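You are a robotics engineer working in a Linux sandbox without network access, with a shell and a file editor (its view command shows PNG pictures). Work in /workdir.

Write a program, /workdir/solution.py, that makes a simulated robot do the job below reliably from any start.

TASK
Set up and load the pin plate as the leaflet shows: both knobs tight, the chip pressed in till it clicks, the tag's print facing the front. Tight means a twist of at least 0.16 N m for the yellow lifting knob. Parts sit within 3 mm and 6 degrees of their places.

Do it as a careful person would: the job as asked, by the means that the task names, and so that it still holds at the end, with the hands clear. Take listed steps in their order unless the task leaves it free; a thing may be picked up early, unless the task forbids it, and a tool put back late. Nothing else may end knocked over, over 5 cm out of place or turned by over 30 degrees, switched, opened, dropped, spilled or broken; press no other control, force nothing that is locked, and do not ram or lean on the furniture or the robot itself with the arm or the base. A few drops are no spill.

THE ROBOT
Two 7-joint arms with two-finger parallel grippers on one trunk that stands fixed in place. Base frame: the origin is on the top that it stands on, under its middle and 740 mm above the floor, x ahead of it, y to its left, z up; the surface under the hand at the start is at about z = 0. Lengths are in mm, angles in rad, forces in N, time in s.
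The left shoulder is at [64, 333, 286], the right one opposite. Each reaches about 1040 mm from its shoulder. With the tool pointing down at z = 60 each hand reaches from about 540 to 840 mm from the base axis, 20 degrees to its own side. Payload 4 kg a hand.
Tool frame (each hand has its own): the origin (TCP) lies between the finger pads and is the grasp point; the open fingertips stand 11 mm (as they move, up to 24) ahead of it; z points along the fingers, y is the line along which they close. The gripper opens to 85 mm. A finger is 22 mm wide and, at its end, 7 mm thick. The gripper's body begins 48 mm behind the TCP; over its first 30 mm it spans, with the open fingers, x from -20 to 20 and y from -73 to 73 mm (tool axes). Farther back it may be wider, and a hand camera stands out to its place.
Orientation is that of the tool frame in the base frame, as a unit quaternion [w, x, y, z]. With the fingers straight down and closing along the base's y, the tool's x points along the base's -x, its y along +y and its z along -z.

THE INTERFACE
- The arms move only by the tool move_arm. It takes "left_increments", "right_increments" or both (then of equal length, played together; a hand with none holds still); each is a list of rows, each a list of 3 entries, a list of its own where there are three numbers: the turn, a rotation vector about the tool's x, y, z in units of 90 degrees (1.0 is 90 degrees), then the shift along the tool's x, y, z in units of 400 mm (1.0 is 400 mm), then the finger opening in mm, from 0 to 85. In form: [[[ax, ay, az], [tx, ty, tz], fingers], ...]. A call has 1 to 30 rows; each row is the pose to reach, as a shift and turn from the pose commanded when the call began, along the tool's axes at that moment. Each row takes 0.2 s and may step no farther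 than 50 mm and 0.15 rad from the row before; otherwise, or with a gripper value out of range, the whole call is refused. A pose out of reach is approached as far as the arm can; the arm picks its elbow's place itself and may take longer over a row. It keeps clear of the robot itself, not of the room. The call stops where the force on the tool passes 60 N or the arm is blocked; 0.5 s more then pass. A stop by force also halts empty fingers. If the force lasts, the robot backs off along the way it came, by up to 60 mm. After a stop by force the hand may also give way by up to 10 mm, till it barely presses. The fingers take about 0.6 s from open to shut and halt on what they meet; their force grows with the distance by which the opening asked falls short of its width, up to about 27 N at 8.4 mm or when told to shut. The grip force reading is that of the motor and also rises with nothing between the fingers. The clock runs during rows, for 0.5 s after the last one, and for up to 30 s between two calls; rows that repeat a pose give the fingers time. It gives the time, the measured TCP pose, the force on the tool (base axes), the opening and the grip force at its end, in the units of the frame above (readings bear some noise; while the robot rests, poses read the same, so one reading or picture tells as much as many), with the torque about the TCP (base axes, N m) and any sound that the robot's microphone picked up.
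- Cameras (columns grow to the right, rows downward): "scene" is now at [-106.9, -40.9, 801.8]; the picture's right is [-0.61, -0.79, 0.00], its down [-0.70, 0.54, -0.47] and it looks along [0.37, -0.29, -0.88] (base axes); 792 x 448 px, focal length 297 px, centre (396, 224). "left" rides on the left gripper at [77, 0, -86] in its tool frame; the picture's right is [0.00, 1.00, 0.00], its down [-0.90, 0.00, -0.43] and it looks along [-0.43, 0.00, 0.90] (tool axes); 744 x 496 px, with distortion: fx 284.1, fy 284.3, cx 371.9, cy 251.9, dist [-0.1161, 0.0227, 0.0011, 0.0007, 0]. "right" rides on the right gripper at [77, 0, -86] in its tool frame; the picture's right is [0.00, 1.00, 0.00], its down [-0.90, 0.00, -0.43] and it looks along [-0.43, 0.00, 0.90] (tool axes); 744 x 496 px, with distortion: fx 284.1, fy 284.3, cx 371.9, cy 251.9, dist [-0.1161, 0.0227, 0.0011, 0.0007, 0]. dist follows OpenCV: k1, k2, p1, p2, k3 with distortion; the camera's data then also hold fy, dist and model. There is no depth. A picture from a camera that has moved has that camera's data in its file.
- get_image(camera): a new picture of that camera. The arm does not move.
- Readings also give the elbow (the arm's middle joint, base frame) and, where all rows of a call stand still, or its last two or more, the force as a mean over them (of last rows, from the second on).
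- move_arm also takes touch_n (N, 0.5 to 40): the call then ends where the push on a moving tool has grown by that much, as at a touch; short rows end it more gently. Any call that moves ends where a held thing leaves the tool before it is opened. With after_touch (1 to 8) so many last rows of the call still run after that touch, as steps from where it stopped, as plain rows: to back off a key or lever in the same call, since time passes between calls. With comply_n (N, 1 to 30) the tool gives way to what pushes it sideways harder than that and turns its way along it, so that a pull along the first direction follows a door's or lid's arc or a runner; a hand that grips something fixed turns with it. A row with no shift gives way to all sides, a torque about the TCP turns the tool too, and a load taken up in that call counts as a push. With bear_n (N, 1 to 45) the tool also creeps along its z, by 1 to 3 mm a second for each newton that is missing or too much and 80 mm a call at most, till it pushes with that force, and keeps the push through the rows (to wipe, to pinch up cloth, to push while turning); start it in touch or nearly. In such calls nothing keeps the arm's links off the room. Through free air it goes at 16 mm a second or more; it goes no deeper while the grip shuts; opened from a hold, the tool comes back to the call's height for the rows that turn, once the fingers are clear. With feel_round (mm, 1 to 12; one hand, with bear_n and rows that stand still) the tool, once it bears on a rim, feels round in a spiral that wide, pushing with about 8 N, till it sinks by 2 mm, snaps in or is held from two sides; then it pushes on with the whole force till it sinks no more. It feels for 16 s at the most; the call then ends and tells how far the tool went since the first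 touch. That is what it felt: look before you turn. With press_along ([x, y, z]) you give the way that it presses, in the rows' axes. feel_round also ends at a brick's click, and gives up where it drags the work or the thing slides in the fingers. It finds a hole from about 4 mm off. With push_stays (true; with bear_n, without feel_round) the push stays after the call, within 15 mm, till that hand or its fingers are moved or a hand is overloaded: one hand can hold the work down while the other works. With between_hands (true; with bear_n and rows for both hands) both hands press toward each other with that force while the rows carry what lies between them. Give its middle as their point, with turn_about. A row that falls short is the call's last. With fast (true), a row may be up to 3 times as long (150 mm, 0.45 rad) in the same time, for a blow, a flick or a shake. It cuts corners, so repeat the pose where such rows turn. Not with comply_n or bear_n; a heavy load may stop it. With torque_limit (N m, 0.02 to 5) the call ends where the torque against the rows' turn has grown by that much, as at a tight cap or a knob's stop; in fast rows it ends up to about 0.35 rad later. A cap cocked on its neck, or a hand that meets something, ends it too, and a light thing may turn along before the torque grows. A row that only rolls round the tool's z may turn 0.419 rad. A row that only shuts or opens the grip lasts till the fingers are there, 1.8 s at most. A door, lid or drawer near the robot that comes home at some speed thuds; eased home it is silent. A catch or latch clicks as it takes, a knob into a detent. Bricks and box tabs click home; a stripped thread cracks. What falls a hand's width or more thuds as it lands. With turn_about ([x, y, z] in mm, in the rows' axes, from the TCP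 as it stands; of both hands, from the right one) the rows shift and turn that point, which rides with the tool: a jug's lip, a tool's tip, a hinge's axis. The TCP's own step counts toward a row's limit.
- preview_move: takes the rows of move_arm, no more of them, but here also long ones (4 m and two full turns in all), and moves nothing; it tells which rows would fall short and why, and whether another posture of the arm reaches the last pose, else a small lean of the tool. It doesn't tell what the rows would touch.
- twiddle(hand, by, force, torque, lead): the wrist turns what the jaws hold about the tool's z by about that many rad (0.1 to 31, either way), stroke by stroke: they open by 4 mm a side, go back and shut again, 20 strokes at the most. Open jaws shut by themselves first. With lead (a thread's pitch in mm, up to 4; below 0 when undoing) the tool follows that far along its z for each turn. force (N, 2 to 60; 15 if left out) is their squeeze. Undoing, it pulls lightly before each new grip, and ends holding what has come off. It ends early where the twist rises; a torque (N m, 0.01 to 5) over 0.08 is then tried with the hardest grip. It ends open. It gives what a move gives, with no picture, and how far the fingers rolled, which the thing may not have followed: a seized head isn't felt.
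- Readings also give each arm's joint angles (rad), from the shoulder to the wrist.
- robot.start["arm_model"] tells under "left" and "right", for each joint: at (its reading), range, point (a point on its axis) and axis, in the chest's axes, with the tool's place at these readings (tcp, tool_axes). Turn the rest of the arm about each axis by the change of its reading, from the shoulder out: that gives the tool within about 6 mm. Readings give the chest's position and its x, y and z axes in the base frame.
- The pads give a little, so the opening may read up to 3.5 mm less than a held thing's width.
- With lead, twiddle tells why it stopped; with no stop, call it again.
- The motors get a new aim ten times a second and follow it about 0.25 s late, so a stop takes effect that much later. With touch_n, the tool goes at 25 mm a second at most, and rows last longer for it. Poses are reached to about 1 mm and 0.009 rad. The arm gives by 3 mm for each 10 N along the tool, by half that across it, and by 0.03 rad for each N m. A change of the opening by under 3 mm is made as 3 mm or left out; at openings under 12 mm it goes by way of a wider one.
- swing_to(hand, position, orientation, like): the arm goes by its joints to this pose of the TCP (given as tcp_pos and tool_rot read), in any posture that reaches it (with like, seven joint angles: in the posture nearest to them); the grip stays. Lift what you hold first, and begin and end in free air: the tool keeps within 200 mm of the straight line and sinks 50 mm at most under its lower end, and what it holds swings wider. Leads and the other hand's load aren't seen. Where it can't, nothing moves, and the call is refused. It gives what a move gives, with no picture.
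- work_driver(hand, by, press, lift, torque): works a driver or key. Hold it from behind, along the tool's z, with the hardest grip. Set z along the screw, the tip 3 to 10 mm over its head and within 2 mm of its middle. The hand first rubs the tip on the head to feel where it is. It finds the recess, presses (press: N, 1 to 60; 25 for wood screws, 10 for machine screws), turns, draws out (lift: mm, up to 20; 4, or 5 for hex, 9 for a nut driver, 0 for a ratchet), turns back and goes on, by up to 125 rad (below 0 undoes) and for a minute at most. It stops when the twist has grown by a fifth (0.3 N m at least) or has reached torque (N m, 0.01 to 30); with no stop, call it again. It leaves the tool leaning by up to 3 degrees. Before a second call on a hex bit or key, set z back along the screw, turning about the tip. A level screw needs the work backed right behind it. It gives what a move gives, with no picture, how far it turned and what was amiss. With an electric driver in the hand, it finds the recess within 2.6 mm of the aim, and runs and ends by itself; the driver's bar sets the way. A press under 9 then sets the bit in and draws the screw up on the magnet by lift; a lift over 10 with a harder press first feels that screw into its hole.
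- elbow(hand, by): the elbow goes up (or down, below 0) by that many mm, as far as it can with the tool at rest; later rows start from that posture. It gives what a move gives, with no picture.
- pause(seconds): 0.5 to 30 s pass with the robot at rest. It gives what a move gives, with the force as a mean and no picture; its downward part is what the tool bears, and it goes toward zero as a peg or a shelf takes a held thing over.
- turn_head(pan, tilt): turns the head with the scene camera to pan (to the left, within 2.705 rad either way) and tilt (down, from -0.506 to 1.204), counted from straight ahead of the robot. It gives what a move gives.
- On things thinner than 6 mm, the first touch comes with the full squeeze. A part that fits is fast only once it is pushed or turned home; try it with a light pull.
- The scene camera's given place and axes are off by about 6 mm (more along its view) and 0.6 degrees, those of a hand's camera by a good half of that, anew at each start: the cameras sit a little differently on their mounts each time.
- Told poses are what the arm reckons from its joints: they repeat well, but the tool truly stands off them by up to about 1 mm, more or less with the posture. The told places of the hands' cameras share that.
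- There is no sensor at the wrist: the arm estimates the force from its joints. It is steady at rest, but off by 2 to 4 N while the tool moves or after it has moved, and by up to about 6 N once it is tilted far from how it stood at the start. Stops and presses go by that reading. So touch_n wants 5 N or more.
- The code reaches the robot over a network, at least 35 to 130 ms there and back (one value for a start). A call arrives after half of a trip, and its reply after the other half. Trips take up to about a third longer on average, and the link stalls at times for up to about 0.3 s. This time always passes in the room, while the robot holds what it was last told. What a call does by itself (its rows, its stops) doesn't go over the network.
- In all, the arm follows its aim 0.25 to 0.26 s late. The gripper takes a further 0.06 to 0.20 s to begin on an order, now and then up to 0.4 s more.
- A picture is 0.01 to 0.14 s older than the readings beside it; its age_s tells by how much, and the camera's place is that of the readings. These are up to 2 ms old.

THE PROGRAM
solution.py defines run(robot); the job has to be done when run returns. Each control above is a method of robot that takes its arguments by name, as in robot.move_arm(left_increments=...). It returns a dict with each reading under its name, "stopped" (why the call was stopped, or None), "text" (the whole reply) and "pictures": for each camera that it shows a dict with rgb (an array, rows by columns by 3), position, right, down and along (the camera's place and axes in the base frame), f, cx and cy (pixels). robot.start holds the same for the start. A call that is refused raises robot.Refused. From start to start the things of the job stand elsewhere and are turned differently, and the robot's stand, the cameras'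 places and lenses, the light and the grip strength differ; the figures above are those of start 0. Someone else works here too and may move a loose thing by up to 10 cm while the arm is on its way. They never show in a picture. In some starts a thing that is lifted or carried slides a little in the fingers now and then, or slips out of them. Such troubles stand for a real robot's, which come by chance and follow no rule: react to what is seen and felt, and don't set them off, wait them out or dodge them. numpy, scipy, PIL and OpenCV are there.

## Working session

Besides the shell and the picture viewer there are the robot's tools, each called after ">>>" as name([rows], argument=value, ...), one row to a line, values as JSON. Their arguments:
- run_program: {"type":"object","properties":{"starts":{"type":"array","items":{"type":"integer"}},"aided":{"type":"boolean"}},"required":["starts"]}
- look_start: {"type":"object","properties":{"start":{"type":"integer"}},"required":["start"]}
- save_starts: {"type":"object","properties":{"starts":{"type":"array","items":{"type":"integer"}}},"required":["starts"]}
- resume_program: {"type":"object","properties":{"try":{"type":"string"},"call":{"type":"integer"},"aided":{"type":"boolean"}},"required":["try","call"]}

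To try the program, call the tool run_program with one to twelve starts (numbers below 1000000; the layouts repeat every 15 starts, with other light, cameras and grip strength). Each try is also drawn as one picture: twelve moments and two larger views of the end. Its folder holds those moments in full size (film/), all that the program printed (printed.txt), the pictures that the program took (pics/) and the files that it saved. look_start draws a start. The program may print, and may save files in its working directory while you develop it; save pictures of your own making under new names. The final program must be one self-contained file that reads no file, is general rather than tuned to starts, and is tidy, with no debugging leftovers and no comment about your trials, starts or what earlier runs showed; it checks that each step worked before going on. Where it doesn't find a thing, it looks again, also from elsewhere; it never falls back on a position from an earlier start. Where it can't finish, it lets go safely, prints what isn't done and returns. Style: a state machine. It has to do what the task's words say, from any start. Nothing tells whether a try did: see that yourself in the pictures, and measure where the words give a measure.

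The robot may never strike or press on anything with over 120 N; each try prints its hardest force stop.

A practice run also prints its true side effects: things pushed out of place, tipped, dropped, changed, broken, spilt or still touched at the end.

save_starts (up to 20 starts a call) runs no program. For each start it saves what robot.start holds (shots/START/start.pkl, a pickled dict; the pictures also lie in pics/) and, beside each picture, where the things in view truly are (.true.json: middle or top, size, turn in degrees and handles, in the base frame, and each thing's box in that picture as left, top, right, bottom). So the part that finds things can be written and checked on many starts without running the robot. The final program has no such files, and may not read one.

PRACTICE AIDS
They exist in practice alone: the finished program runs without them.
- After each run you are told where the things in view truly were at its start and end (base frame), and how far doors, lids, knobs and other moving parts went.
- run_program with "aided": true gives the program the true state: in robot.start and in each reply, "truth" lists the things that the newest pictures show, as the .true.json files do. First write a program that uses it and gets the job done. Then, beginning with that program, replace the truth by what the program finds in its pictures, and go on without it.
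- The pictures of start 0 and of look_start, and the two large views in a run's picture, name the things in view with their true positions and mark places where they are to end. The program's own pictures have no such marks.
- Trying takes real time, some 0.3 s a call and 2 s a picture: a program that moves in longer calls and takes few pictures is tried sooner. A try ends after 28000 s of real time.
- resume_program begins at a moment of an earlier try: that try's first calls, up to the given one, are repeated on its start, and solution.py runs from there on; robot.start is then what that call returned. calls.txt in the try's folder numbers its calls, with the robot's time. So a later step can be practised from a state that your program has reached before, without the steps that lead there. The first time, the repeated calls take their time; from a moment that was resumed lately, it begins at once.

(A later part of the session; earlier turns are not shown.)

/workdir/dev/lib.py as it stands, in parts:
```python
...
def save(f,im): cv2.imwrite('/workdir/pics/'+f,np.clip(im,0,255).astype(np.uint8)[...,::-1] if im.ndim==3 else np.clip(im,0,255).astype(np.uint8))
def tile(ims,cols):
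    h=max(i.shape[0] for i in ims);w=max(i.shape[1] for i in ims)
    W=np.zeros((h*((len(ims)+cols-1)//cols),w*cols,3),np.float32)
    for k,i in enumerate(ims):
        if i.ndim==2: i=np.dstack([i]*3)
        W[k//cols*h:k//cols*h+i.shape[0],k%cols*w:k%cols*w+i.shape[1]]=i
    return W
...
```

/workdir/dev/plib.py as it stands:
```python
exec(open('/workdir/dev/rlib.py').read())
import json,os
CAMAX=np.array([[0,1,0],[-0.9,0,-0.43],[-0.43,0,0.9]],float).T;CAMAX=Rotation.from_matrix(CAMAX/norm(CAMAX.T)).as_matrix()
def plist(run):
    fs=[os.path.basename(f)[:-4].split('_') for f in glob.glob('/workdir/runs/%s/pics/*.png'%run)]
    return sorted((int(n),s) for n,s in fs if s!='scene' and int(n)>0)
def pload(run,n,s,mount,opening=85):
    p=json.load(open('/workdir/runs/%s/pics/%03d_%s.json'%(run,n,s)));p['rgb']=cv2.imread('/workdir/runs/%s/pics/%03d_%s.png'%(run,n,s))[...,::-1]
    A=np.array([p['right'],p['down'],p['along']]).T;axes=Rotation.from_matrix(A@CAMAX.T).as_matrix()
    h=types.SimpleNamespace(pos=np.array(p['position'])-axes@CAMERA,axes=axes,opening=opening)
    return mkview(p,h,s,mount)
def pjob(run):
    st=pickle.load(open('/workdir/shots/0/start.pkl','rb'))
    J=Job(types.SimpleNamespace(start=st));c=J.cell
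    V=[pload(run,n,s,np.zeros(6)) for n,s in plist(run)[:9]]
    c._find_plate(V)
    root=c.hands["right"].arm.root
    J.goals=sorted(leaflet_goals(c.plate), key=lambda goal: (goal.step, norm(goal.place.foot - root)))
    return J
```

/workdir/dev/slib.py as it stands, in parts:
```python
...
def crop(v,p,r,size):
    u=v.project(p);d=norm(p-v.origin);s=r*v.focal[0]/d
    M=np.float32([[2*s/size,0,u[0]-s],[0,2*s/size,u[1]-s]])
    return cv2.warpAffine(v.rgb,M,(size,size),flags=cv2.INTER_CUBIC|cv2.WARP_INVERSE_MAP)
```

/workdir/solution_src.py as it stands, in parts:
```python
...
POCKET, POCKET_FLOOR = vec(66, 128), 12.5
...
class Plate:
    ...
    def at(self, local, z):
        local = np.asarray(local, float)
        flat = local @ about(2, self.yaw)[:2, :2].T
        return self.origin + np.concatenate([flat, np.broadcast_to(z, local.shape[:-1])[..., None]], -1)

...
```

>>> run_program(starts=[130,131,132,133,134,135,136,137,138,139,140,141])

```text
start 130: the program ran to its end; ended at 1199 s after 681 calls; force stops 0; side effects: none; picture: runs/044_start130/film.png
truly, at the start (base frame, mm): nest pin middle [286.0, -668.0, 25.0], turned 90.0 degrees; nest pin middle [286.0, -632.0, 25.0], turned 90.0 degrees; nest pin middle [250.0, -668.0, 25.0], turned 90.0 degrees; nest pin middle [286.0, -148.0, 25.0], turned 90.0 degrees; nest pin middle [286.0, -112.0, 25.0], turned 90.0 degrees; nest pin middle [250.0, -148.0, 25.0], turned 90.0 degrees; nest pin middle [250.0, -632.0, 25.0], turned 90.0 degrees; nest pin middle [214.0, -668.0, 25.0], turned 90.0 degrees; nest pin middle [214.0, -632.0, 25.0], turned 90.0 degrees; nest pin middle [250.0, -112.0, 25.0], turned 90.0 degrees; nest pin middle [214.0, -148.0, 25.0], turned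 90.0 degrees; nest pin middle [214.0, -112.0, 25.0], turned 90.0 degrees; brass billet middle [240.0, -770.0, 30.0], turned 57.0 degrees; aluminium billet middle [152.0, 74.0, 30.0], turned 45.0 degrees; aluminium billet middle [65.0, -418.0, 30.0], turned -79.0 degrees; brass billet middle [328.0, -21.0, 30.0], turned -21.0 degrees
truly, at the end (base frame, mm): nest pin middle [166.0, -319.0, 29.0], turned 61.0 degrees; nest pin middle [131.0, -338.0, 29.0], turned 59.0 degrees; nest pin middle [139.0, -417.0, 29.0], turned 60.0 degrees; nest pin middle [275.0, -338.0, 29.0], turned 105.0 degrees; nest pin middle [223.0, -442.0, 29.0], turned 74.0 degrees; nest pin middle [232.0, -313.0, 29.0], turned 90.0 degrees; nest pin middle [165.0, -358.0, 29.0], turned 15.0 degrees; nest pin middle [182.0, -442.0, 29.0], turned 60.0 degrees; nest pin middle [139.0, -467.0, 29.0], turned 60.0 degrees; nest pin middle [232.0, -363.0, 29.0], turned 135.0 degrees; nest pin middle [258.0, -422.0, 29.0], turned 90.0 degrees; nest pin middle [257.0, -462.0, 29.0], turned 15.0 degrees; brass billet middle [247.0, -442.0, 50.0], turned 87.0 degrees; aluminium billet middle [246.0, -339.0, 50.0], turned 105.0 degrees; aluminium billet middle [154.0, -441.0, 50.0], turned -49.0 degrees; brass billet middle [153.0, -339.0, 50.0], turned -6.0 degrees
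A knob is tight: it holds against 0.55 N m.
A knob is tight: it holds against 0.38 N m.
The pin plate is set up and loaded.

start 131: the program ran to its end; ended at 1478 s after 838 calls; force stops 0; side effects: none; picture: runs/044_start131/film.png
truly, at the start (base frame, mm): nest pin middle [286.0, -668.0, 25.0], turned 90.0 degrees; nest pin middle [286.0, -632.0, 25.0], turned 90.0 degrees; nest pin middle [250.0, -668.0, 25.0], turned 90.0 degrees; nest pin middle [286.0, -148.0, 25.0], turned 90.0 degrees; nest pin middle [286.0, -112.0, 25.0], turned 90.0 degrees; nest pin middle [250.0, -148.0, 25.0], turned 90.0 degrees; nest pin middle [250.0, -632.0, 25.0], turned 90.0 degrees; nest pin middle [214.0, -668.0, 25.0], turned 90.0 degrees; nest pin middle [214.0, -632.0, 25.0], turned 90.0 degrees; nest pin middle [250.0, -112.0, 25.0], turned 90.0 degrees; nest pin middle [214.0, -148.0, 25.0], turned 90.0 degrees; nest pin middle [214.0, -112.0, 25.0], turned 90.0 degrees; brass billet middle [162.0, -847.0, 30.0], turned 59.0 degrees; aluminium billet middle [298.0, 12.0, 30.0], turned 159.0 degrees; aluminium billet middle [61.0, -422.0, 30.0], turned 180.0 degrees; brass billet middle [332.0, -71.0, 30.0], turned 14.0 degrees
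truly, at the end (base frame, mm): nest pin middle [165.0, -318.0, 29.0], turned 60.0 degrees; nest pin middle [131.0, -338.0, 29.0], turned 60.0 degrees; nest pin middle [140.0, -417.0, 29.0], turned 33.0 degrees; nest pin middle [223.0, -442.0, 29.0], turned -15.0 degrees; nest pin middle [275.0, -338.0, 29.0], turned 45.0 degrees; nest pin middle [232.0, -313.0, 29.0], turned 90.0 degrees; nest pin middle [165.0, -358.0, 29.0], turned 14.0 degrees; nest pin middle [139.0, -467.0, 29.0], turned 106.0 degrees; nest pin middle [183.0, -442.0, 29.0], turned 73.0 degrees; nest pin middle [232.0, -363.0, 29.0], turned 135.0 degrees; nest pin middle [257.0, -462.0, 29.0], turned 30.0 degrees; brass billet middle [247.0, -442.0, 50.0], turned 140.0 degrees; aluminium billet middle [246.0, -338.0, 50.0], turned 174.0 degrees; aluminium billet middle [154.0, -441.0, 50.0], turned -165.0 degrees; brass billet middle [153.0, -338.0, 50.0], turned 14.0 degrees; green order tag middle [132.0, -512.0, 31.0], turned 90.0 degrees
carry: the right arm did not arrive: stopped (right hand): the held thing left the tool; the commanded pose is now the measured one
A knob is tight: it holds against 0.59 N m.
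A knob is tight: it holds against 0.46 N m.
lift: the right arm fell short: stopped in row 4 (right hand): the held thing left the tool; the commanded pose is now the measured one
The pin plate is set up and loaded.

start 132: the program ran to its end; ended at 1753 s after 944 calls; force stops 0; side effects: none; picture: runs/044_start132/film.png
truly, at the start (base frame, mm): nest pin middle [286.0, -668.0, 25.0], turned 90.0 degrees; nest pin middle [286.0, -632.0, 25.0], turned 90.0 degrees; nest pin middle [250.0, -668.0, 25.0], turned 90.0 degrees; nest pin middle [286.0, -148.0, 25.0], turned 90.0 degrees; nest pin middle [286.0, -112.0, 25.0], turned 90.0 degrees; nest pin middle [250.0, -148.0, 25.0], turned 90.0 degrees; nest pin middle [250.0, -632.0, 25.0], turned 90.0 degrees; nest pin middle [214.0, -668.0, 25.0], turned 90.0 degrees; nest pin middle [214.0, -632.0, 25.0], turned 90.0 degrees; nest pin middle [250.0, -112.0, 25.0], turned 90.0 degrees; nest pin middle [214.0, -148.0, 25.0], turned 90.0 degrees; nest pin middle [214.0, -112.0, 25.0], turned 90.0 degrees; brass billet middle [313.0, -446.0, 30.0], turned 134.0 degrees; aluminium billet middle [19.0, -201.0, 30.0], turned 104.0 degrees; aluminium billet middle [111.0, -781.0, 30.0], turned 96.0 degrees; brass billet middle [90.0, 72.0, 30.0], turned -115.0 degrees
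truly, at the end (base frame, mm): nest pin middle [165.0, -319.0, 29.0], turned 60.0 degrees; nest pin middle [131.0, -338.0, 29.0], turned 60.0 degrees; nest pin middle [139.0, -417.0, 29.0], turned 60.0 degrees; nest pin middle [275.0, -338.0, 29.0], turned -104.0 degrees; nest pin middle [223.0, -442.0, 29.0], turned 90.0 degrees; nest pin middle [232.0, -313.0, 29.0], turned 90.0 degrees; nest pin middle [165.0, -358.0, 29.0], turned 0.0 degrees; nest pin middle [183.0, -442.0, 29.0], turned 63.0 degrees; nest pin middle [139.0, -467.0, 29.0], turned 60.0 degrees; nest pin middle [232.0, -363.0, 29.0], turned 135.0 degrees; nest pin middle [257.0, -461.0, 29.0], turned 45.0 degrees; brass billet middle [155.0, -339.0, 50.0], turned 89.0 degrees; aluminium billet middle [154.0, -443.0, 50.0], turned 150.0 degrees; aluminium billet middle [245.0, -339.0, 50.0], turned -164.0 degrees; brass billet middle [245.0, -443.0, 50.0], turned 56.0 degrees; green order tag middle [132.0, -512.0, 31.0], turned 90.0 degrees
lift: the left arm fell short: stopped in row 3 (left hand): the held thing left the tool; the commanded pose is now the measured one
A knob is tight: it holds against 0.57 N m.
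A knob is tight: it holds against 0.61 N m.
fetch: the brass billet is not where it was
carry: the right arm did not arrive: stopped (right hand): the held thing left the tool; the commanded pose is now the measured one
The pin plate is set up and loaded.

start 133: the program ran to its end; ended at 1570 s after 850 calls; force stops 0; side effects: none; picture: runs/044_start133/film.png
truly, at the start (base frame, mm): nest pin middle [286.0, -668.0, 25.0], turned 90.0 degrees; nest pin middle [286.0, -632.0, 25.0], turned 90.0 degrees; nest pin middle [250.0, -668.0, 25.0], turned 90.0 degrees; nest pin middle [286.0, -148.0, 25.0], turned 90.0 degrees; nest pin middle [286.0, -112.0, 25.0], turned 90.0 degrees; nest pin middle [250.0, -148.0, 25.0], turned 90.0 degrees; nest pin middle [250.0, -632.0, 25.0], turned 90.0 degrees; nest pin middle [214.0, -668.0, 25.0], turned 90.0 degrees; nest pin middle [214.0, -632.0, 25.0], turned 90.0 degrees; nest pin middle [250.0, -112.0, 25.0], turned 90.0 degrees; nest pin middle [214.0, -148.0, 25.0], turned 90.0 degrees; nest pin middle [214.0, -112.0, 25.0], turned 90.0 degrees; brass billet middle [344.0, -493.0, 30.0], turned 9.0 degrees; aluminium billet middle [253.0, -5.0, 30.0], turned -113.0 degrees; aluminium billet middle [257.0, -781.0, 30.0], turned -120.0 degrees; brass billet middle [160.0, 38.0, 30.0], turned 20.0 degrees
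truly, at the end (base frame, mm): nest pin middle [257.0, -462.0, 29.0], turned 112.0 degrees; nest pin middle [131.0, -338.0, 29.0], turned 59.0 degrees; nest pin middle [257.0, -422.0, 29.0], turned 76.0 degrees; nest pin middle [165.0, -358.0, 29.0], turned 61.0 degrees; nest pin middle [140.0, -417.0, 29.0], turned 106.0 degrees; nest pin middle [165.0, -318.0, 29.0], turned 105.0 degrees; nest pin middle [139.0, -467.0, 29.0], turned 90.0 degrees; nest pin middle [275.0, -338.0, 29.0], turned 120.0 degrees; nest pin middle [223.0, -442.0, 29.0], turned 105.0 degrees; nest pin middle [182.0, -442.0, 29.0], turned 138.0 degrees; nest pin middle [232.0, -363.0, 29.0], turned 135.0 degrees; nest pin middle [231.0, -313.0, 29.0], turned 91.0 degrees; brass billet middle [246.0, -443.0, 50.0], turned 41.0 degrees; aluminium billet middle [245.0, -337.0, 50.0], turned -84.0 degrees; aluminium billet middle [153.0, -441.0, 50.0], turned -45.0 degrees; brass billet middle [154.0, -338.0, 50.0], turned 64.0 degrees
lift: the right arm fell short: stopped in row 3 (right hand): the held thing left the tool; the commanded pose is now the measured one
seat: the right arm fell short: stopped in row 11 (right hand): the held thing left the tool; the commanded pose is now the measured one
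A knob is tight: it holds against 0.44 N m.
A knob is tight: it holds against 0.42 N m.
lift: the right arm fell short: stopped in row 4 (right hand): the held thing left the tool; the commanded pose is now the measured one
The pin plate is set up and loaded.

start 134: the program ran to its end; ended at 1191 s after 705 calls; force stops 0; side effects: none; picture: runs/044_start134/film.png
truly, at the start (base frame, mm): nest pin middle [286.0, -668.0, 25.0], turned 90.0 degrees; nest pin middle [286.0, -632.0, 25.0], turned 90.0 degrees; nest pin middle [250.0, -668.0, 25.0], turned 90.0 degrees; nest pin middle [286.0, -148.0, 25.0], turned 90.0 degrees; nest pin middle [286.0, -112.0, 25.0], turned 90.0 degrees; nest pin middle [250.0, -148.0, 25.0], turned 90.0 degrees; nest pin middle [250.0, -632.0, 25.0], turned 90.0 degrees; nest pin middle [214.0, -668.0, 25.0], turned 90.0 degrees; nest pin middle [214.0, -632.0, 25.0], turned 90.0 degrees; nest pin middle [250.0, -112.0, 25.0], turned 90.0 degrees; nest pin middle [214.0, -148.0, 25.0], turned 90.0 degrees; nest pin middle [214.0, -112.0, 25.0], turned 90.0 degrees; brass billet middle [113.0, -749.0, 30.0], turned 77.0 degrees; aluminium billet middle [355.0, -196.0, 30.0], turned 8.0 degrees; aluminium billet middle [83.0, -565.0, 30.0], turned 160.0 degrees; brass billet middle [126.0, 37.0, 30.0], turned 121.0 degrees
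truly, at the end (base frame, mm): nest pin middle [165.0, -318.0, 29.0], turned 60.0 degrees; nest pin middle [131.0, -338.0, 29.0], turned 59.0 degrees; nest pin middle [140.0, -417.0, 29.0], turned 63.0 degrees; nest pin middle [275.0, -338.0, 29.0], turned 124.0 degrees; nest pin middle [223.0, -442.0, 29.0], turned 105.0 degrees; nest pin middle [257.0, -461.0, 29.0], turned 15.0 degrees; nest pin middle [165.0, -357.0, 29.0], turned 15.0 degrees; nest pin middle [183.0, -442.0, 29.0], turned 62.0 degrees; nest pin middle [139.0, -467.0, 29.0], turned 59.0 degrees; nest pin middle [257.0, -422.0, 29.0], turned 105.0 degrees; nest pin middle [231.0, -313.0, 29.0], turned 89.0 degrees; nest pin middle [232.0, -363.0, 29.0], turned 135.0 degrees; brass billet middle [246.0, -442.0, 50.0], turned 122.0 degrees; aluminium billet middle [245.0, -338.0, 50.0], turned 8.0 degrees; aluminium billet middle [154.0, -441.0, 50.0], turned 176.0 degrees; brass billet middle [154.0, -337.0, 50.0], turned -179.0 degrees
A knob is tight: it holds against 0.38 N m.
A knob is tight: it holds against 0.35 N m.
The pin plate is set up and loaded.

start 135: the program ran to its end; ended at 2314 s after 1799 calls; force stops 0; side effects: none; picture: runs/044_start135/film.png
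truly, at the start (base frame, mm): nest pin middle [286.0, -668.0, 25.0], turned 90.0 degrees; nest pin middle [286.0, -632.0, 25.0], turned 90.0 degrees; nest pin middle [250.0, -668.0, 25.0], turned 90.0 degrees; nest pin middle [286.0, -148.0, 25.0], turned 90.0 degrees; nest pin middle [286.0, -112.0, 25.0], turned 90.0 degrees; nest pin middle [250.0, -148.0, 25.0], turned 90.0 degrees; nest pin middle [250.0, -632.0, 25.0], turned 90.0 degrees; nest pin middle [214.0, -668.0, 25.0], turned 90.0 degrees; nest pin middle [214.0, -632.0, 25.0], turned 90.0 degrees; nest pin middle [250.0, -112.0, 25.0], turned 90.0 degrees; nest pin middle [214.0, -148.0, 25.0], turned 90.0 degrees; nest pin middle [214.0, -112.0, 25.0], turned 90.0 degrees; brass billet middle [343.0, -739.0, 30.0], turned 109.0 degrees; aluminium billet middle [286.0, 40.0, 30.0], turned -28.0 degrees; aluminium billet middle [-38.0, -703.0, 30.0], turned 36.0 degrees; brass billet middle [344.0, -316.0, 30.0], turned 36.0 degrees
truly, at the end (base frame, mm): nest pin middle [165.0, -318.0, 29.0], turned 43.0 degrees; nest pin middle [131.0, -338.0, 29.0], turned 60.0 degrees; nest pin middle [140.0, -417.0, 29.0], turned 45.0 degrees; nest pin middle [275.0, -338.0, 29.0], turned 105.0 degrees; nest pin middle [223.0, -442.0, 29.0], turned 90.0 degrees; nest pin middle [231.0, -313.0, 29.0], turned 90.0 degrees; nest pin middle [165.0, -358.0, 29.0], turned 15.0 degrees; nest pin middle [139.0, -467.0, 29.0], turned 105.0 degrees; nest pin middle [183.0, -442.0, 29.0], turned 60.0 degrees; nest pin middle [232.0, -363.0, 29.0], turned 135.0 degrees; nest pin middle [257.0, -422.0, 29.0], turned 90.0 degrees; nest pin middle [257.0, -462.0, 29.0], turned 18.0 degrees; brass billet middle [343.0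, -739.0, 30.0], turned 109.0 degrees; aluminium billet middle [286.0, 40.0, 30.0], turned -28.0 degrees; aluminium billet middle [-38.0, -703.0, 30.0], turned 36.0 degrees; brass billet middle [344.0, -316.0, 30.0], turned 36.0 degrees
A knob is tight: it holds against 0.50 N m.
lift: the right arm fell short: stopped in row 2 (right hand): the held thing left the tool; the commanded pose is now the measured one
fetch: the jaws do not hold the chip as they should
Not done: the chip at (66, 128) on the plate.
Not done: the knob at (-0, -130) on the plate.
Not done: the brass billet at (-46, 52) on the plate.
Not done: the aluminium billet at (-46, -52) on the plate.
Not done: the aluminium billet at (46, 52) on the plate.
Not done: the brass billet at (46, -52) on the plate.

start 136: the program ran to its end; ended at 1264 s after 696 calls; force stops 0; side effects: none; picture: runs/044_start136/film.png
truly, at the start (base frame, mm): nest pin middle [286.0, -718.0, 25.0], turned 90.0 degrees; nest pin middle [286.0, -682.0, 25.0], turned 90.0 degrees; nest pin middle [250.0, -718.0, 25.0], turned 90.0 degrees; nest pin middle [286.0, -198.0, 25.0], turned 90.0 degrees; nest pin middle [286.0, -162.0, 25.0], turned 90.0 degrees; nest pin middle [250.0, -198.0, 25.0], turned 90.0 degrees; nest pin middle [250.0, -682.0, 25.0], turned 90.0 degrees; nest pin middle [214.0, -718.0, 25.0], turned 90.0 degrees; nest pin middle [214.0, -682.0, 25.0], turned 90.0 degrees; nest pin middle [250.0, -162.0, 25.0], turned 90.0 degrees; nest pin middle [214.0, -198.0, 25.0], turned 90.0 degrees; nest pin middle [214.0, -162.0, 25.0], turned 90.0 degrees; brass billet middle [196.0, -832.0, 30.0], turned 118.0 degrees; aluminium billet middle [357.0, -253.0, 30.0], turned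 -47.0 degrees; aluminium billet middle [1.0, -846.0, 30.0], turned -70.0 degrees; brass billet middle [44.0, -413.0, 30.0], turned 44.0 degrees
truly, at the end (base frame, mm): nest pin middle [166.0, -368.0, 29.0], turned 60.0 degrees; nest pin middle [131.0, -388.0, 29.0], turned 45.0 degrees; nest pin middle [139.0, -467.0, 29.0], turned 29.0 degrees; nest pin middle [275.0, -388.0, 29.0], turned 45.0 degrees; nest pin middle [223.0, -492.0, 29.0], turned 45.0 degrees; nest pin middle [257.0, -512.0, 29.0], turned -15.0 degrees; nest pin middle [166.0, -408.0, 29.0], turned 14.0 degrees; nest pin middle [231.0, -413.0, 29.0], turned 134.0 degrees; nest pin middle [139.0, -517.0, 29.0], turned 75.0 degrees; nest pin middle [257.0, -473.0, 29.0], turned 15.0 degrees; nest pin middle [232.0, -363.0, 29.0], turned 105.0 degrees; nest pin middle [183.0, -492.0, 29.0], turned 45.0 degrees; brass billet middle [246.0, -493.0, 50.0], turned -152.0 degrees; aluminium billet middle [153.0, -491.0, 50.0], turned -47.0 degrees; aluminium billet middle [246.0, -388.0, 50.0], turned 95.0 degrees; brass billet middle [155.0, -389.0, 50.0], turned 37.0 degrees
A knob is tight: it holds against 0.36 N m.
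A knob is tight: it holds against 0.43 N m.
The pin plate is set up and loaded.

start 137: the program ran to its end; ended at 1157 s after 704 calls; force stops 0; side effects: none; picture: runs/044_start137/film.png
truly, at the start (base frame, mm): nest pin middle [286.0, -668.0, 25.0], turned 90.0 degrees; nest pin middle [286.0, -632.0, 25.0], turned 90.0 degrees; nest pin middle [250.0, -668.0, 25.0], turned 90.0 degrees; nest pin middle [286.0, -148.0, 25.0], turned 90.0 degrees; nest pin middle [286.0, -112.0, 25.0], turned 90.0 degrees; nest pin middle [250.0, -148.0, 25.0], turned 90.0 degrees; nest pin middle [250.0, -632.0, 25.0], turned 90.0 degrees; nest pin middle [214.0, -668.0, 25.0], turned 90.0 degrees; nest pin middle [207.0, -594.0, 6.0], turned 5.0 degrees; nest pin middle [250.0, -112.0, 25.0], turned 90.0 degrees; nest pin middle [214.0, -148.0, 25.0], turned 90.0 degrees; nest pin middle [214.0, -112.0, 25.0], turned 90.0 degrees; brass billet middle [47.0, -774.0, 30.0], turned 32.0 degrees; aluminium billet middle [31.0, -107.0, 30.0], turned 83.0 degrees; aluminium billet middle [317.0, -537.0, 30.0], turned 56.0 degrees; brass billet middle [110.0, -203.0, 30.0], turned 72.0 degrees
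truly, at the end (base frame, mm): nest pin middle [140.0, -467.0, 29.0], turned 30.0 degrees; nest pin middle [139.0, -417.0, 29.0], turned 30.0 degrees; nest pin middle [258.0, -422.0, 29.0], turned 135.0 degrees; nest pin middle [275.0, -338.0, 29.0], turned 90.0 degrees; nest pin middle [257.0, -461.0, 29.0], turned 45.0 degrees; nest pin middle [232.0, -313.0, 29.0], turned 90.0 degrees; nest pin middle [223.0, -442.0, 29.0], turned 120.0 degrees; nest pin middle [182.0, -442.0, 29.0], turned 60.0 degrees; nest pin middle [132.0, -338.0, 29.0], turned 50.0 degrees; nest pin middle [232.0, -363.0, 29.0], turned 135.0 degrees; nest pin middle [166.0, -318.0, 29.0], turned 90.0 degrees; nest pin middle [166.0, -358.0, 29.0], turned 120.0 degrees; brass billet middle [247.0, -442.0, 50.0], turned 91.0 degrees; aluminium billet middle [246.0, -338.0, 50.0], turned 173.0 degrees; aluminium billet middle [154.0, -441.0, 50.0], turned 86.0 degrees; brass billet middle [154.0, -339.0, 50.0], turned 102.0 degrees
A knob is tight: it holds against 0.43 N m.
A knob is tight: it holds against 0.43 N m.
The pin plate is set up and loaded.

start 138: the program ran to its end; ended at 1262 s after 713 calls; force stops 0; side effects: none; picture: runs/044_start138/film.png
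truly, at the start (base frame, mm): nest pin middle [286.0, -668.0, 25.0], turned 90.0 degrees; nest pin middle [286.0, -632.0, 25.0], turned 90.0 degrees; nest pin middle [250.0, -668.0, 25.0], turned 90.0 degrees; nest pin middle [286.0, -148.0, 25.0], turned 90.0 degrees; nest pin middle [286.0, -112.0, 25.0], turned 90.0 degrees; nest pin middle [250.0, -148.0, 25.0], turned 90.0 degrees; nest pin middle [250.0, -632.0, 25.0], turned 90.0 degrees; nest pin middle [214.0, -668.0, 25.0], turned 90.0 degrees; nest pin middle [214.0, -632.0, 25.0], turned 90.0 degrees; nest pin middle [250.0, -112.0, 25.0], turned 90.0 degrees; nest pin middle [214.0, -148.0, 25.0], turned 90.0 degrees; nest pin middle [214.0, -112.0, 25.0], turned 90.0 degrees; brass billet middle [4.0, -665.0, 30.0], turned -39.0 degrees; aluminium billet middle [251.0, 5.0, 30.0], turned 170.0 degrees; aluminium billet middle [143.0, -773.0, 30.0], turned 99.0 degrees; brass billet middle [76.0, -226.0, 30.0], turned -35.0 degrees
truly, at the end (base frame, mm): nest pin middle [165.0, -318.0, 29.0], turned 60.0 degrees; nest pin middle [131.0, -338.0, 29.0], turned 60.0 degrees; nest pin middle [140.0, -417.0, 29.0], turned 60.0 degrees; nest pin middle [275.0, -338.0, 29.0], turned 105.0 degrees; nest pin middle [224.0, -442.0, 29.0], turned 90.0 degrees; nest pin middle [232.0, -313.0, 29.0], turned 90.0 degrees; nest pin middle [166.0, -358.0, 29.0], turned 15.0 degrees; nest pin middle [183.0, -442.0, 29.0], turned 60.0 degrees; nest pin middle [140.0, -467.0, 29.0], turned 61.0 degrees; nest pin middle [232.0, -363.0, 29.0], turned 135.0 degrees; nest pin middle [258.0, -462.0, 29.0], turned 44.0 degrees; brass billet middle [246.0, -441.0, 50.0], turned -39.0 degrees; aluminium billet middle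 [154.0, -443.0, 50.0], turned -145.0 degrees; aluminium billet middle [247.0, -339.0, 50.0], turned -157.0 degrees; brass billet middle [155.0, -339.0, 50.0], turned -21.0 degrees; green order tag middle [132.0, -512.0, 31.0], turned 90.0 degrees
A knob is tight: it holds against 0.60 N m.
A knob is tight: it holds against 0.39 N m.
fetch: the aluminium billet is not where it was
The pin plate is set up and loaded.

start 139: the program ran to its end; ended at 1544 s after 880 calls; force stops 0; side effects: none; picture: runs/044_start139/film.png
truly, at the start (base frame, mm): nest pin middle [286.0, -668.0, 25.0], turned 90.0 degrees; nest pin middle [286.0, -632.0, 25.0], turned 90.0 degrees; nest pin middle [250.0, -668.0, 25.0], turned 90.0 degrees; nest pin middle [286.0, -148.0, 25.0], turned 90.0 degrees; nest pin middle [286.0, -112.0, 25.0], turned 90.0 degrees; nest pin middle [250.0, -148.0, 25.0], turned 90.0 degrees; nest pin middle [250.0, -632.0, 25.0], turned 90.0 degrees; nest pin middle [214.0, -668.0, 25.0], turned 90.0 degrees; nest pin middle [214.0, -632.0, 25.0], turned 90.0 degrees; nest pin middle [250.0, -112.0, 25.0], turned 90.0 degrees; nest pin middle [214.0, -148.0, 25.0], turned 90.0 degrees; nest pin middle [214.0, -112.0, 25.0], turned 90.0 degrees; brass billet middle [279.0, -774.0, 30.0], turned 66.0 degrees; aluminium billet middle [357.0, -246.0, 30.0], turned -49.0 degrees; aluminium billet middle [363.0, -687.0, 30.0], turned -43.0 degrees; brass billet middle [332.0, -57.0, 30.0], turned -56.0 degrees
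truly, at the end (base frame, mm): nest pin middle [139.0, -467.0, 29.0], turned 42.0 degrees; nest pin middle [131.0, -338.0, 29.0], turned 60.0 degrees; nest pin middle [258.0, -462.0, 29.0], turned 75.0 degrees; nest pin middle [165.0, -358.0, 29.0], turned 105.0 degrees; nest pin middle [165.0, -318.0, 29.0], turned 90.0 degrees; nest pin middle [139.0, -417.0, 29.0], turned 150.0 degrees; nest pin middle [223.0, -442.0, 29.0], turned 120.0 degrees; nest pin middle [275.0, -338.0, 29.0], turned 94.0 degrees; nest pin middle [183.0, -442.0, 29.0], turned 135.0 degrees; nest pin middle [232.0, -363.0, 29.0], turned 17.0 degrees; nest pin middle [231.0, -313.0, 29.0], turned 91.0 degrees; brass billet middle [246.0, -442.0, 50.0], turned 66.0 degrees; aluminium billet middle [153.0, -443.0, 50.0], turned -34.0 degrees; aluminium billet middle [246.0, -337.0, 50.0], turned 32.0 degrees; brass billet middle [153.0, -338.0, 50.0], turned -49.0 degrees; green order tag middle [132.0, -512.0, 31.0], turned 90.0 degrees
lift: the left arm fell short: stopped in row 3 (left hand): the held thing left the tool; the commanded pose is now the measured one
lift: the right arm fell short: stopped in row 3 (right hand): the held thing left the tool; the commanded pose is now the measured one
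A knob is tight: it holds against 0.47 N m.
A knob is tight: it holds against 0.38 N m.
fetch: the brass billet is not where it was
The pin plate is set up and loaded.

start 140: the program ran to its end; ended at 1168 s after 678 calls; force stops 0; side effects: none; picture: runs/044_start140/film.png
truly, at the start (base frame, mm): nest pin middle [294.0, -715.0, 6.0], turned 1.0 degrees; nest pin middle [286.0, -632.0, 25.0], turned 90.0 degrees; nest pin middle [250.0, -668.0, 25.0], turned 90.0 degrees; nest pin middle [286.0, -148.0, 25.0], turned 90.0 degrees; nest pin middle [286.0, -112.0, 25.0], turned 90.0 degrees; nest pin middle [250.0, -148.0, 25.0], turned 90.0 degrees; nest pin middle [250.0, -632.0, 25.0], turned 90.0 degrees; nest pin middle [214.0, -668.0, 25.0], turned 90.0 degrees; nest pin middle [214.0, -632.0, 25.0], turned 90.0 degrees; nest pin middle [250.0, -112.0, 25.0], turned 90.0 degrees; nest pin middle [214.0, -148.0, 25.0], turned 90.0 degrees; nest pin middle [214.0, -112.0, 25.0], turned 90.0 degrees; brass billet middle [157.0, -776.0, 30.0], turned 41.0 degrees; aluminium billet middle [340.0, -293.0, 30.0], turned -179.0 degrees; aluminium billet middle [8.0, -784.0, 30.0], turned 142.0 degrees; brass billet middle [142.0, 13.0, 30.0], turned 45.0 degrees
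truly, at the end (base frame, mm): nest pin middle [131.0, -338.0, 29.0], turned -78.0 degrees; nest pin middle [165.0, -318.0, 29.0], turned 92.0 degrees; nest pin middle [139.0, -417.0, 29.0], turned 62.0 degrees; nest pin middle [275.0, -338.0, 29.0], turned 104.0 degrees; nest pin middle [223.0, -442.0, 29.0], turned 90.0 degrees; nest pin middle [232.0, -313.0, 29.0], turned 90.0 degrees; nest pin middle [166.0, -358.0, 29.0], turned 15.0 degrees; nest pin middle [183.0, -442.0, 29.0], turned 62.0 degrees; nest pin middle [139.0, -467.0, 29.0], turned 60.0 degrees; nest pin middle [232.0, -363.0, 29.0], turned 135.0 degrees; nest pin middle [258.0, -462.0, 29.0], turned 15.0 degrees; brass billet middle [247.0, -443.0, 50.0], turned 86.0 degrees; aluminium billet middle [154.0, -443.0, 50.0], turned -178.0 degrees; aluminium billet middle [247.0, -337.0, 50.0], turned -98.0 degrees; brass billet middle [154.0, -339.0, 50.0], turned 90.0 degrees; green order tag middle [132.0, -512.0, 31.0], turned 90.0 degrees
A knob is tight: it holds against 0.59 N m.
A knob is tight: it holds against 0.55 N m.
The pin plate is set up and loaded.

start 141: the program ran to its end; ended at 1736 s after 885 calls; force stops 0; side effects: none; picture: runs/044_start141/film.png
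truly, at the start (base frame, mm): nest pin middle [286.0, -668.0, 25.0], turned 90.0 degrees; nest pin middle [286.0, -632.0, 25.0], turned 90.0 degrees; nest pin middle [250.0, -668.0, 25.0], turned 90.0 degrees; nest pin middle [286.0, -148.0, 25.0], turned 90.0 degrees; nest pin middle [286.0, -112.0, 25.0], turned 90.0 degrees; nest pin middle [250.0, -148.0, 25.0], turned 90.0 degrees; nest pin middle [250.0, -632.0, 25.0], turned 90.0 degrees; nest pin middle [214.0, -668.0, 25.0], turned 90.0 degrees; nest pin middle [214.0, -632.0, 25.0], turned 90.0 degrees; nest pin middle [250.0, -112.0, 25.0], turned 90.0 degrees; nest pin middle [214.0, -148.0, 25.0], turned 90.0 degrees; nest pin middle [214.0, -112.0, 25.0], turned 90.0 degrees; brass billet middle [334.0, -534.0, 30.0], turned 38.0 degrees; aluminium billet middle [48.0, -204.0, 30.0], turned 142.0 degrees; aluminium billet middle [107.0, -724.0, 30.0], turned -1.0 degrees; brass billet middle [318.0, -292.0, 30.0], turned -83.0 degrees
truly, at the end (base frame, mm): nest pin middle [165.0, -318.0, 29.0], turned 91.0 degrees; nest pin middle [131.0, -338.0, 29.0], turned 60.0 degrees; nest pin middle [183.0, -442.0, 29.0], turned 59.0 degrees; nest pin middle [258.0, -422.0, 29.0], turned 30.0 degrees; nest pin middle [257.0, -462.0, 29.0], turned 43.0 degrees; nest pin middle [232.0, -313.0, 29.0], turned 90.0 degrees; nest pin middle [140.0, -467.0, 29.0], turned 88.0 degrees; nest pin middle [223.0, -442.0, 29.0], turned 139.0 degrees; nest pin middle [275.0, -338.0, 29.0], turned 150.0 degrees; nest pin middle [232.0, -363.0, 29.0], turned 135.0 degrees; nest pin middle [139.0, -417.0, 29.0], turned -75.0 degrees; nest pin middle [166.0, -358.0, 29.0], turned 165.0 degrees; brass billet middle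 [247.0, -441.0, 50.0], turned 53.0 degrees; aluminium billet middle [247.0, -339.0, 50.0], turned 172.0 degrees; aluminium billet middle [155.0, -443.0, 50.0], turned 59.0 degrees; brass billet middle [154.0, -339.0, 50.0], turned -97.0 degrees
fetch: the fingers met something at the pin
A knob is tight: it holds against 0.40 N m.
lift: the right arm fell short: stopped in row 3 (right hand): the held thing left the tool; the commanded pose is now the measured one
A knob is tight: it holds against 0.55 N m.
The pin plate is set up and loaded.
```

```bash
cd /workdir; cat dev/tl.py; ls runs/044_start135 runs/044_start135/film; ls runs/044_start135/pics | wc -l; head -5 runs/044_start135/calls.txt; python3 dev/tl.py 044_start135 2>&1 | tail -n +1 | cut -c1-200 | head -120
```

```text
exec(open('/workdir/dev/plib.py').read())
run=sys.argv[1];a,b=int(sys.argv[2]),int(sys.argv[3])
calls={int(l.split()[0]):l.split()[1:] for l in open('/workdir/runs/%s/calls.txt'%run)}
P=plist(run);G=[n for n in calls if calls[n][2]=='get_image'];print(len(P),len(G),len(calls))
L=dict(zip(G,P));out=[]
for n in range(a,b):
    if n not in calls: break
    c=calls[n][2]
    if n in L:
        k,s=L[n]
        p=json.load(open('/workdir/runs/%s/pics/%03d_%s.json'%(run,k,s)))
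        A=np.array([p['right'],p['down'],p['along']]).T;axes=Rotation.from_matrix(A@CAMAX.T).as_matrix()
        pos=np.array(p['position'])-axes@CAMERA
        out.append('[%d/%d %s %s]'%(n,k,s[0],','.join('%.0f'%x for x in pos)) if pos[2]<170 else '.')
    else: out.append({'move_arm':'m','swing_to':'S','preview_move':'p'}.get(c,c))
print(''.join(out))
runs/044_start135:
calls.txt
film
film.png
pics
printed.txt
solution.py

runs/044_start135/film:
00_0s.png
01_70s.png
02_135s.png
03_226s.png
04_352s.png
05_546s.png
06_843s.png
07_1057s.png
08_1305s.png
09_1609s.png
10_1980s.png
11_2314s.png
494
1 2.5 s swing_to
2 4.8 s swing_to
3 5.8 s move_arm
4 7.7 s swing_to
5 7.8 s get_image
Traceback (most recent call last):
  File "/workdir/dev/tl.py", line 2, in <module>
    run=sys.argv[1];a,b=int(sys.argv[2]),int(sys.argv[3])
                            ~~~~~~~~^^^
IndexError: list index out of range
```

View /workdir/runs/044_start135/film.png

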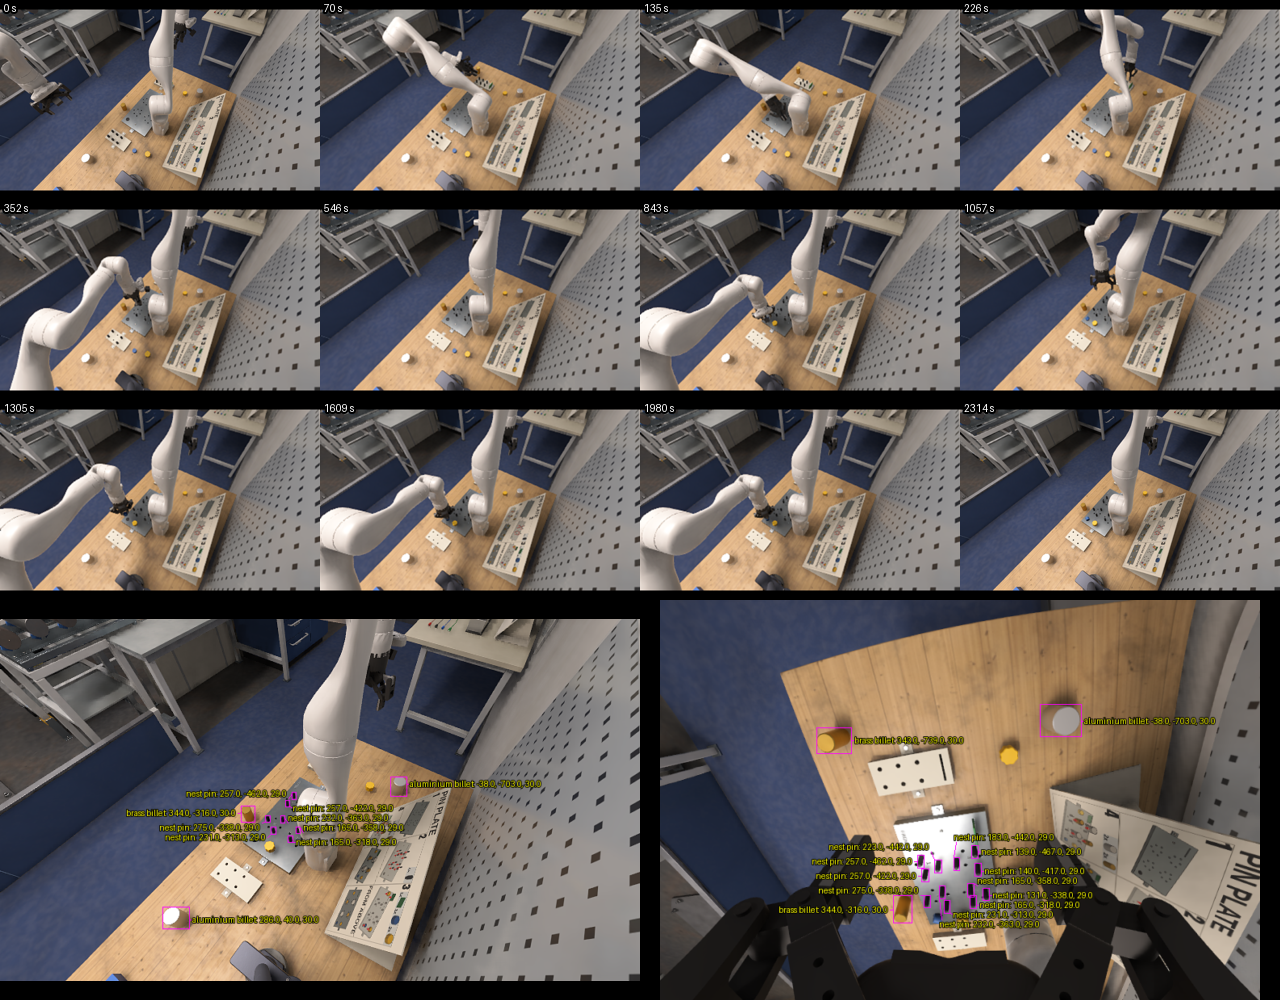

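```bash
cd /workdir; python3 dev/tl.py 044_start135 380 1000 | fold -w 220
```

```text
244 244 1799
mmmmmmmmmmmmmmmmmmmmmmmmmmmmmmmmmmmmmmmmmmmmmmmmmmSSmS[434/480 r 167,-653,125]m[436/482 r 167,-652,83]mmmmmS[443/489 r 129,-515,125]mmmmmmmmmmm[455/502 r 129,-515,123]SmSS[460/507 l 100,-130,119]m[462/509 l 100,-129,50]m
mmmmS[469/516 l 260,-260,120]mmmmmmmmmmmmmmmmmm[488/536 l 259,-261,120]mS[491/539 l 261,-262,105]mmmmmmmmmmmmmmmSSmSS[512/560 r 272,-249,118]m[514/562 r 273,-249,62]mmmmmmmmmSS.S.S.S.S.S.S[538/587 r 281,-262,134]S[540/58
9 r 285,-240,134]S[542/591 r 263,-262,134]S[544/594 r 285,-258,133]SSmSS.S.S.S[556/606 l 272,-231,133]S[558/608 l 273,-231,132]S[560/610 l 273,-266,133]S[562/612 l 290,-249,133]mS[565/616 l 265,-266,105]mmmmmmmmmmmmmmmmS
[583/634 l 266,-268,120]m[585/636 l 269,-273,69]mmmmmSSmS.S.S.S.S.S.SS[608/660 r 273,-184,123]S[610/662 r 320,-279,118]S[612/664 r 306,-291,128]S[614/666 r 244,-224,115]SSmSS.S.S.S[626/678 l 264,-225,138]S[628/681 l 329,
-281,121]S[630/683 l 252,-306,142]S[632/685 l 293,-268,130]mS[635/688 l 267,-265,105]mmmmmmmmmmmmmmmmS[653/706 l 268,-266,120]m[655/708 l 271,-269,70]mmmmmS[662/715 l 268,-266,120]mmmmmmmmmmmmmmmmmm[681/735 l 268,-265,12
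0]mS[684/738 l 266,-264,105]mmmmmmmmmmmmmmmmS[702/756 l 269,-266,120]m[704/758 l 269,-266,69]mmmmmS[711/765 l 268,-266,120]mmmmmmmmmmmmmmmmm[729/783 l 267,-266,120]mS[732/786 l 267,-265,105]mmmmmmmmmmmmmmmS[749/804 l 268
,-265,120]m[751/806 l 270,-266,69]mmmmmS[758/813 l 268,-266,120]mmmmmmmmmmmmmmm[774/829 l 268,-266,120]mS[777/832 l 267,-264,104]mmmmmmmmmmmmmmmmS[795/850 l 269,-266,120]m[797/852 l 270,-266,69]mmmmmS[804/860 l 268,-266,
120]mmmmmmmmmmmmmmm[820/876 l 268,-266,120]mS[823/879 l 267,-265,105]mmmmmmmmmmmmmmmmS[841/897 l 268,-266,120]m[843/899 l 269,-266,70]mmmmmS[850/906 l 269,-266,120]mmmmmmmmmmmmmmm[866/922 l 269,-266,120]mS[869/925 l 266,
-265,104]mmmmmmmmmmmmmmmS[886/943 l 268,-266,120]m[888/945 l 269,-266,69]mmmmmS[895/952 l 268,-266,120]mmmmmmmmmmmmmmmm[912/969 l 268,-266,120]mS[915/972 l 267,-265,105]mmmmmmmmmmmmmmmmS[933/990 l 269,-266,120]m[935/992 
l 269,-266,68]mmmmmS[942/999 l 268,-266,120]mmmmmmmmmmmmmmm[958/1016 l 268,-265,120]mS[961/1019 l 266,-265,104]mmmmmmmmmmmmmmmS[978/1036 l 269,-266,119]m[980/1038 l 270,-266,69]mmmmmS[987/1045 l 268,-265,120]mmmmmmmmmmmm
```

```bash
cd /workdir; cat > dev/t95.py <<'EOF'
exec(open('/workdir/dev/plib.py').read())
run='044_start135';J=pjob(run);c=J.cell
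P=dict(plist(run));pt=c.plate.at(POCKET,25);ims=[]
for k in (536,539,560,562,587,589,591,593,606,608,610,612,616,634,636,660,662,664,666,678,681,683,685,688,706,708,715,735,738,756):
    k=min(P,key=lambda n:abs(n-k));v=pload(run,k,P[k],c.mounts[P[k]])
    im=np.ascontiguousarray(np.clip(crop(v,pt,32,220),0,255).astype(np.uint8));cv2.putText(im,'%d %s'%(k,P[k][0]),(3,16),0,0.55,(255,255,0),2);ims.append(im)
save('t95.png',tile(ims,6))
EOF
OPENBLAS_NUM_THREADS=1 python3 dev/t95.py; sed -n 485,512p runs/044_start135/calls.txt | tr '\n' ';'; cat runs/044_start135/printed.txt
```

```text
485 842.0 s move_arm;486 843.2 s move_arm;487 844.2 s move_arm;488 844.3 s get_image;489 847.1 s move_arm;490 848.0 s swing_to;491 848.0 s get_image;492 848.9 s move_arm;493 852.6 s move_arm;494 853.4 s move_arm;495 854.2 s move_arm;496 855.0 s move_arm;497 855.8 s move_arm;498 856.6 s move_arm;499 857.4 s move_arm;500 858.2 s move_arm;501 859.0 s move_arm;502 859.8 s move_arm;503 860.6 s move_arm;504 861.4 s move_arm;505 862.7 s move_arm;506 863.5 s move_arm;507 871.2 s swing_to;508 874.2 s swing_to;509 875.4 s move_arm;510 879.6 s swing_to;511 883.9 s swing_to;512 884.0 s get_image;A knob is tight: it holds against 0.50 N m.
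lift: the right arm fell short: stopped in row 2 (right hand): the held thing left the tool; the commanded pose is now the measured one
fetch: the jaws do not hold the chip as they should
Not done: the chip at (66, 128) on the plate.
Not done: the knob at (-0, -130) on the plate.
Not done: the brass billet at (-46, 52) on the plate.
Not done: the aluminium billet at (-46, -52) on the plate.
Not done: the aluminium billet at (46, 52) on the plate.
Not done: the brass billet at (46, -52) on the plate.
```

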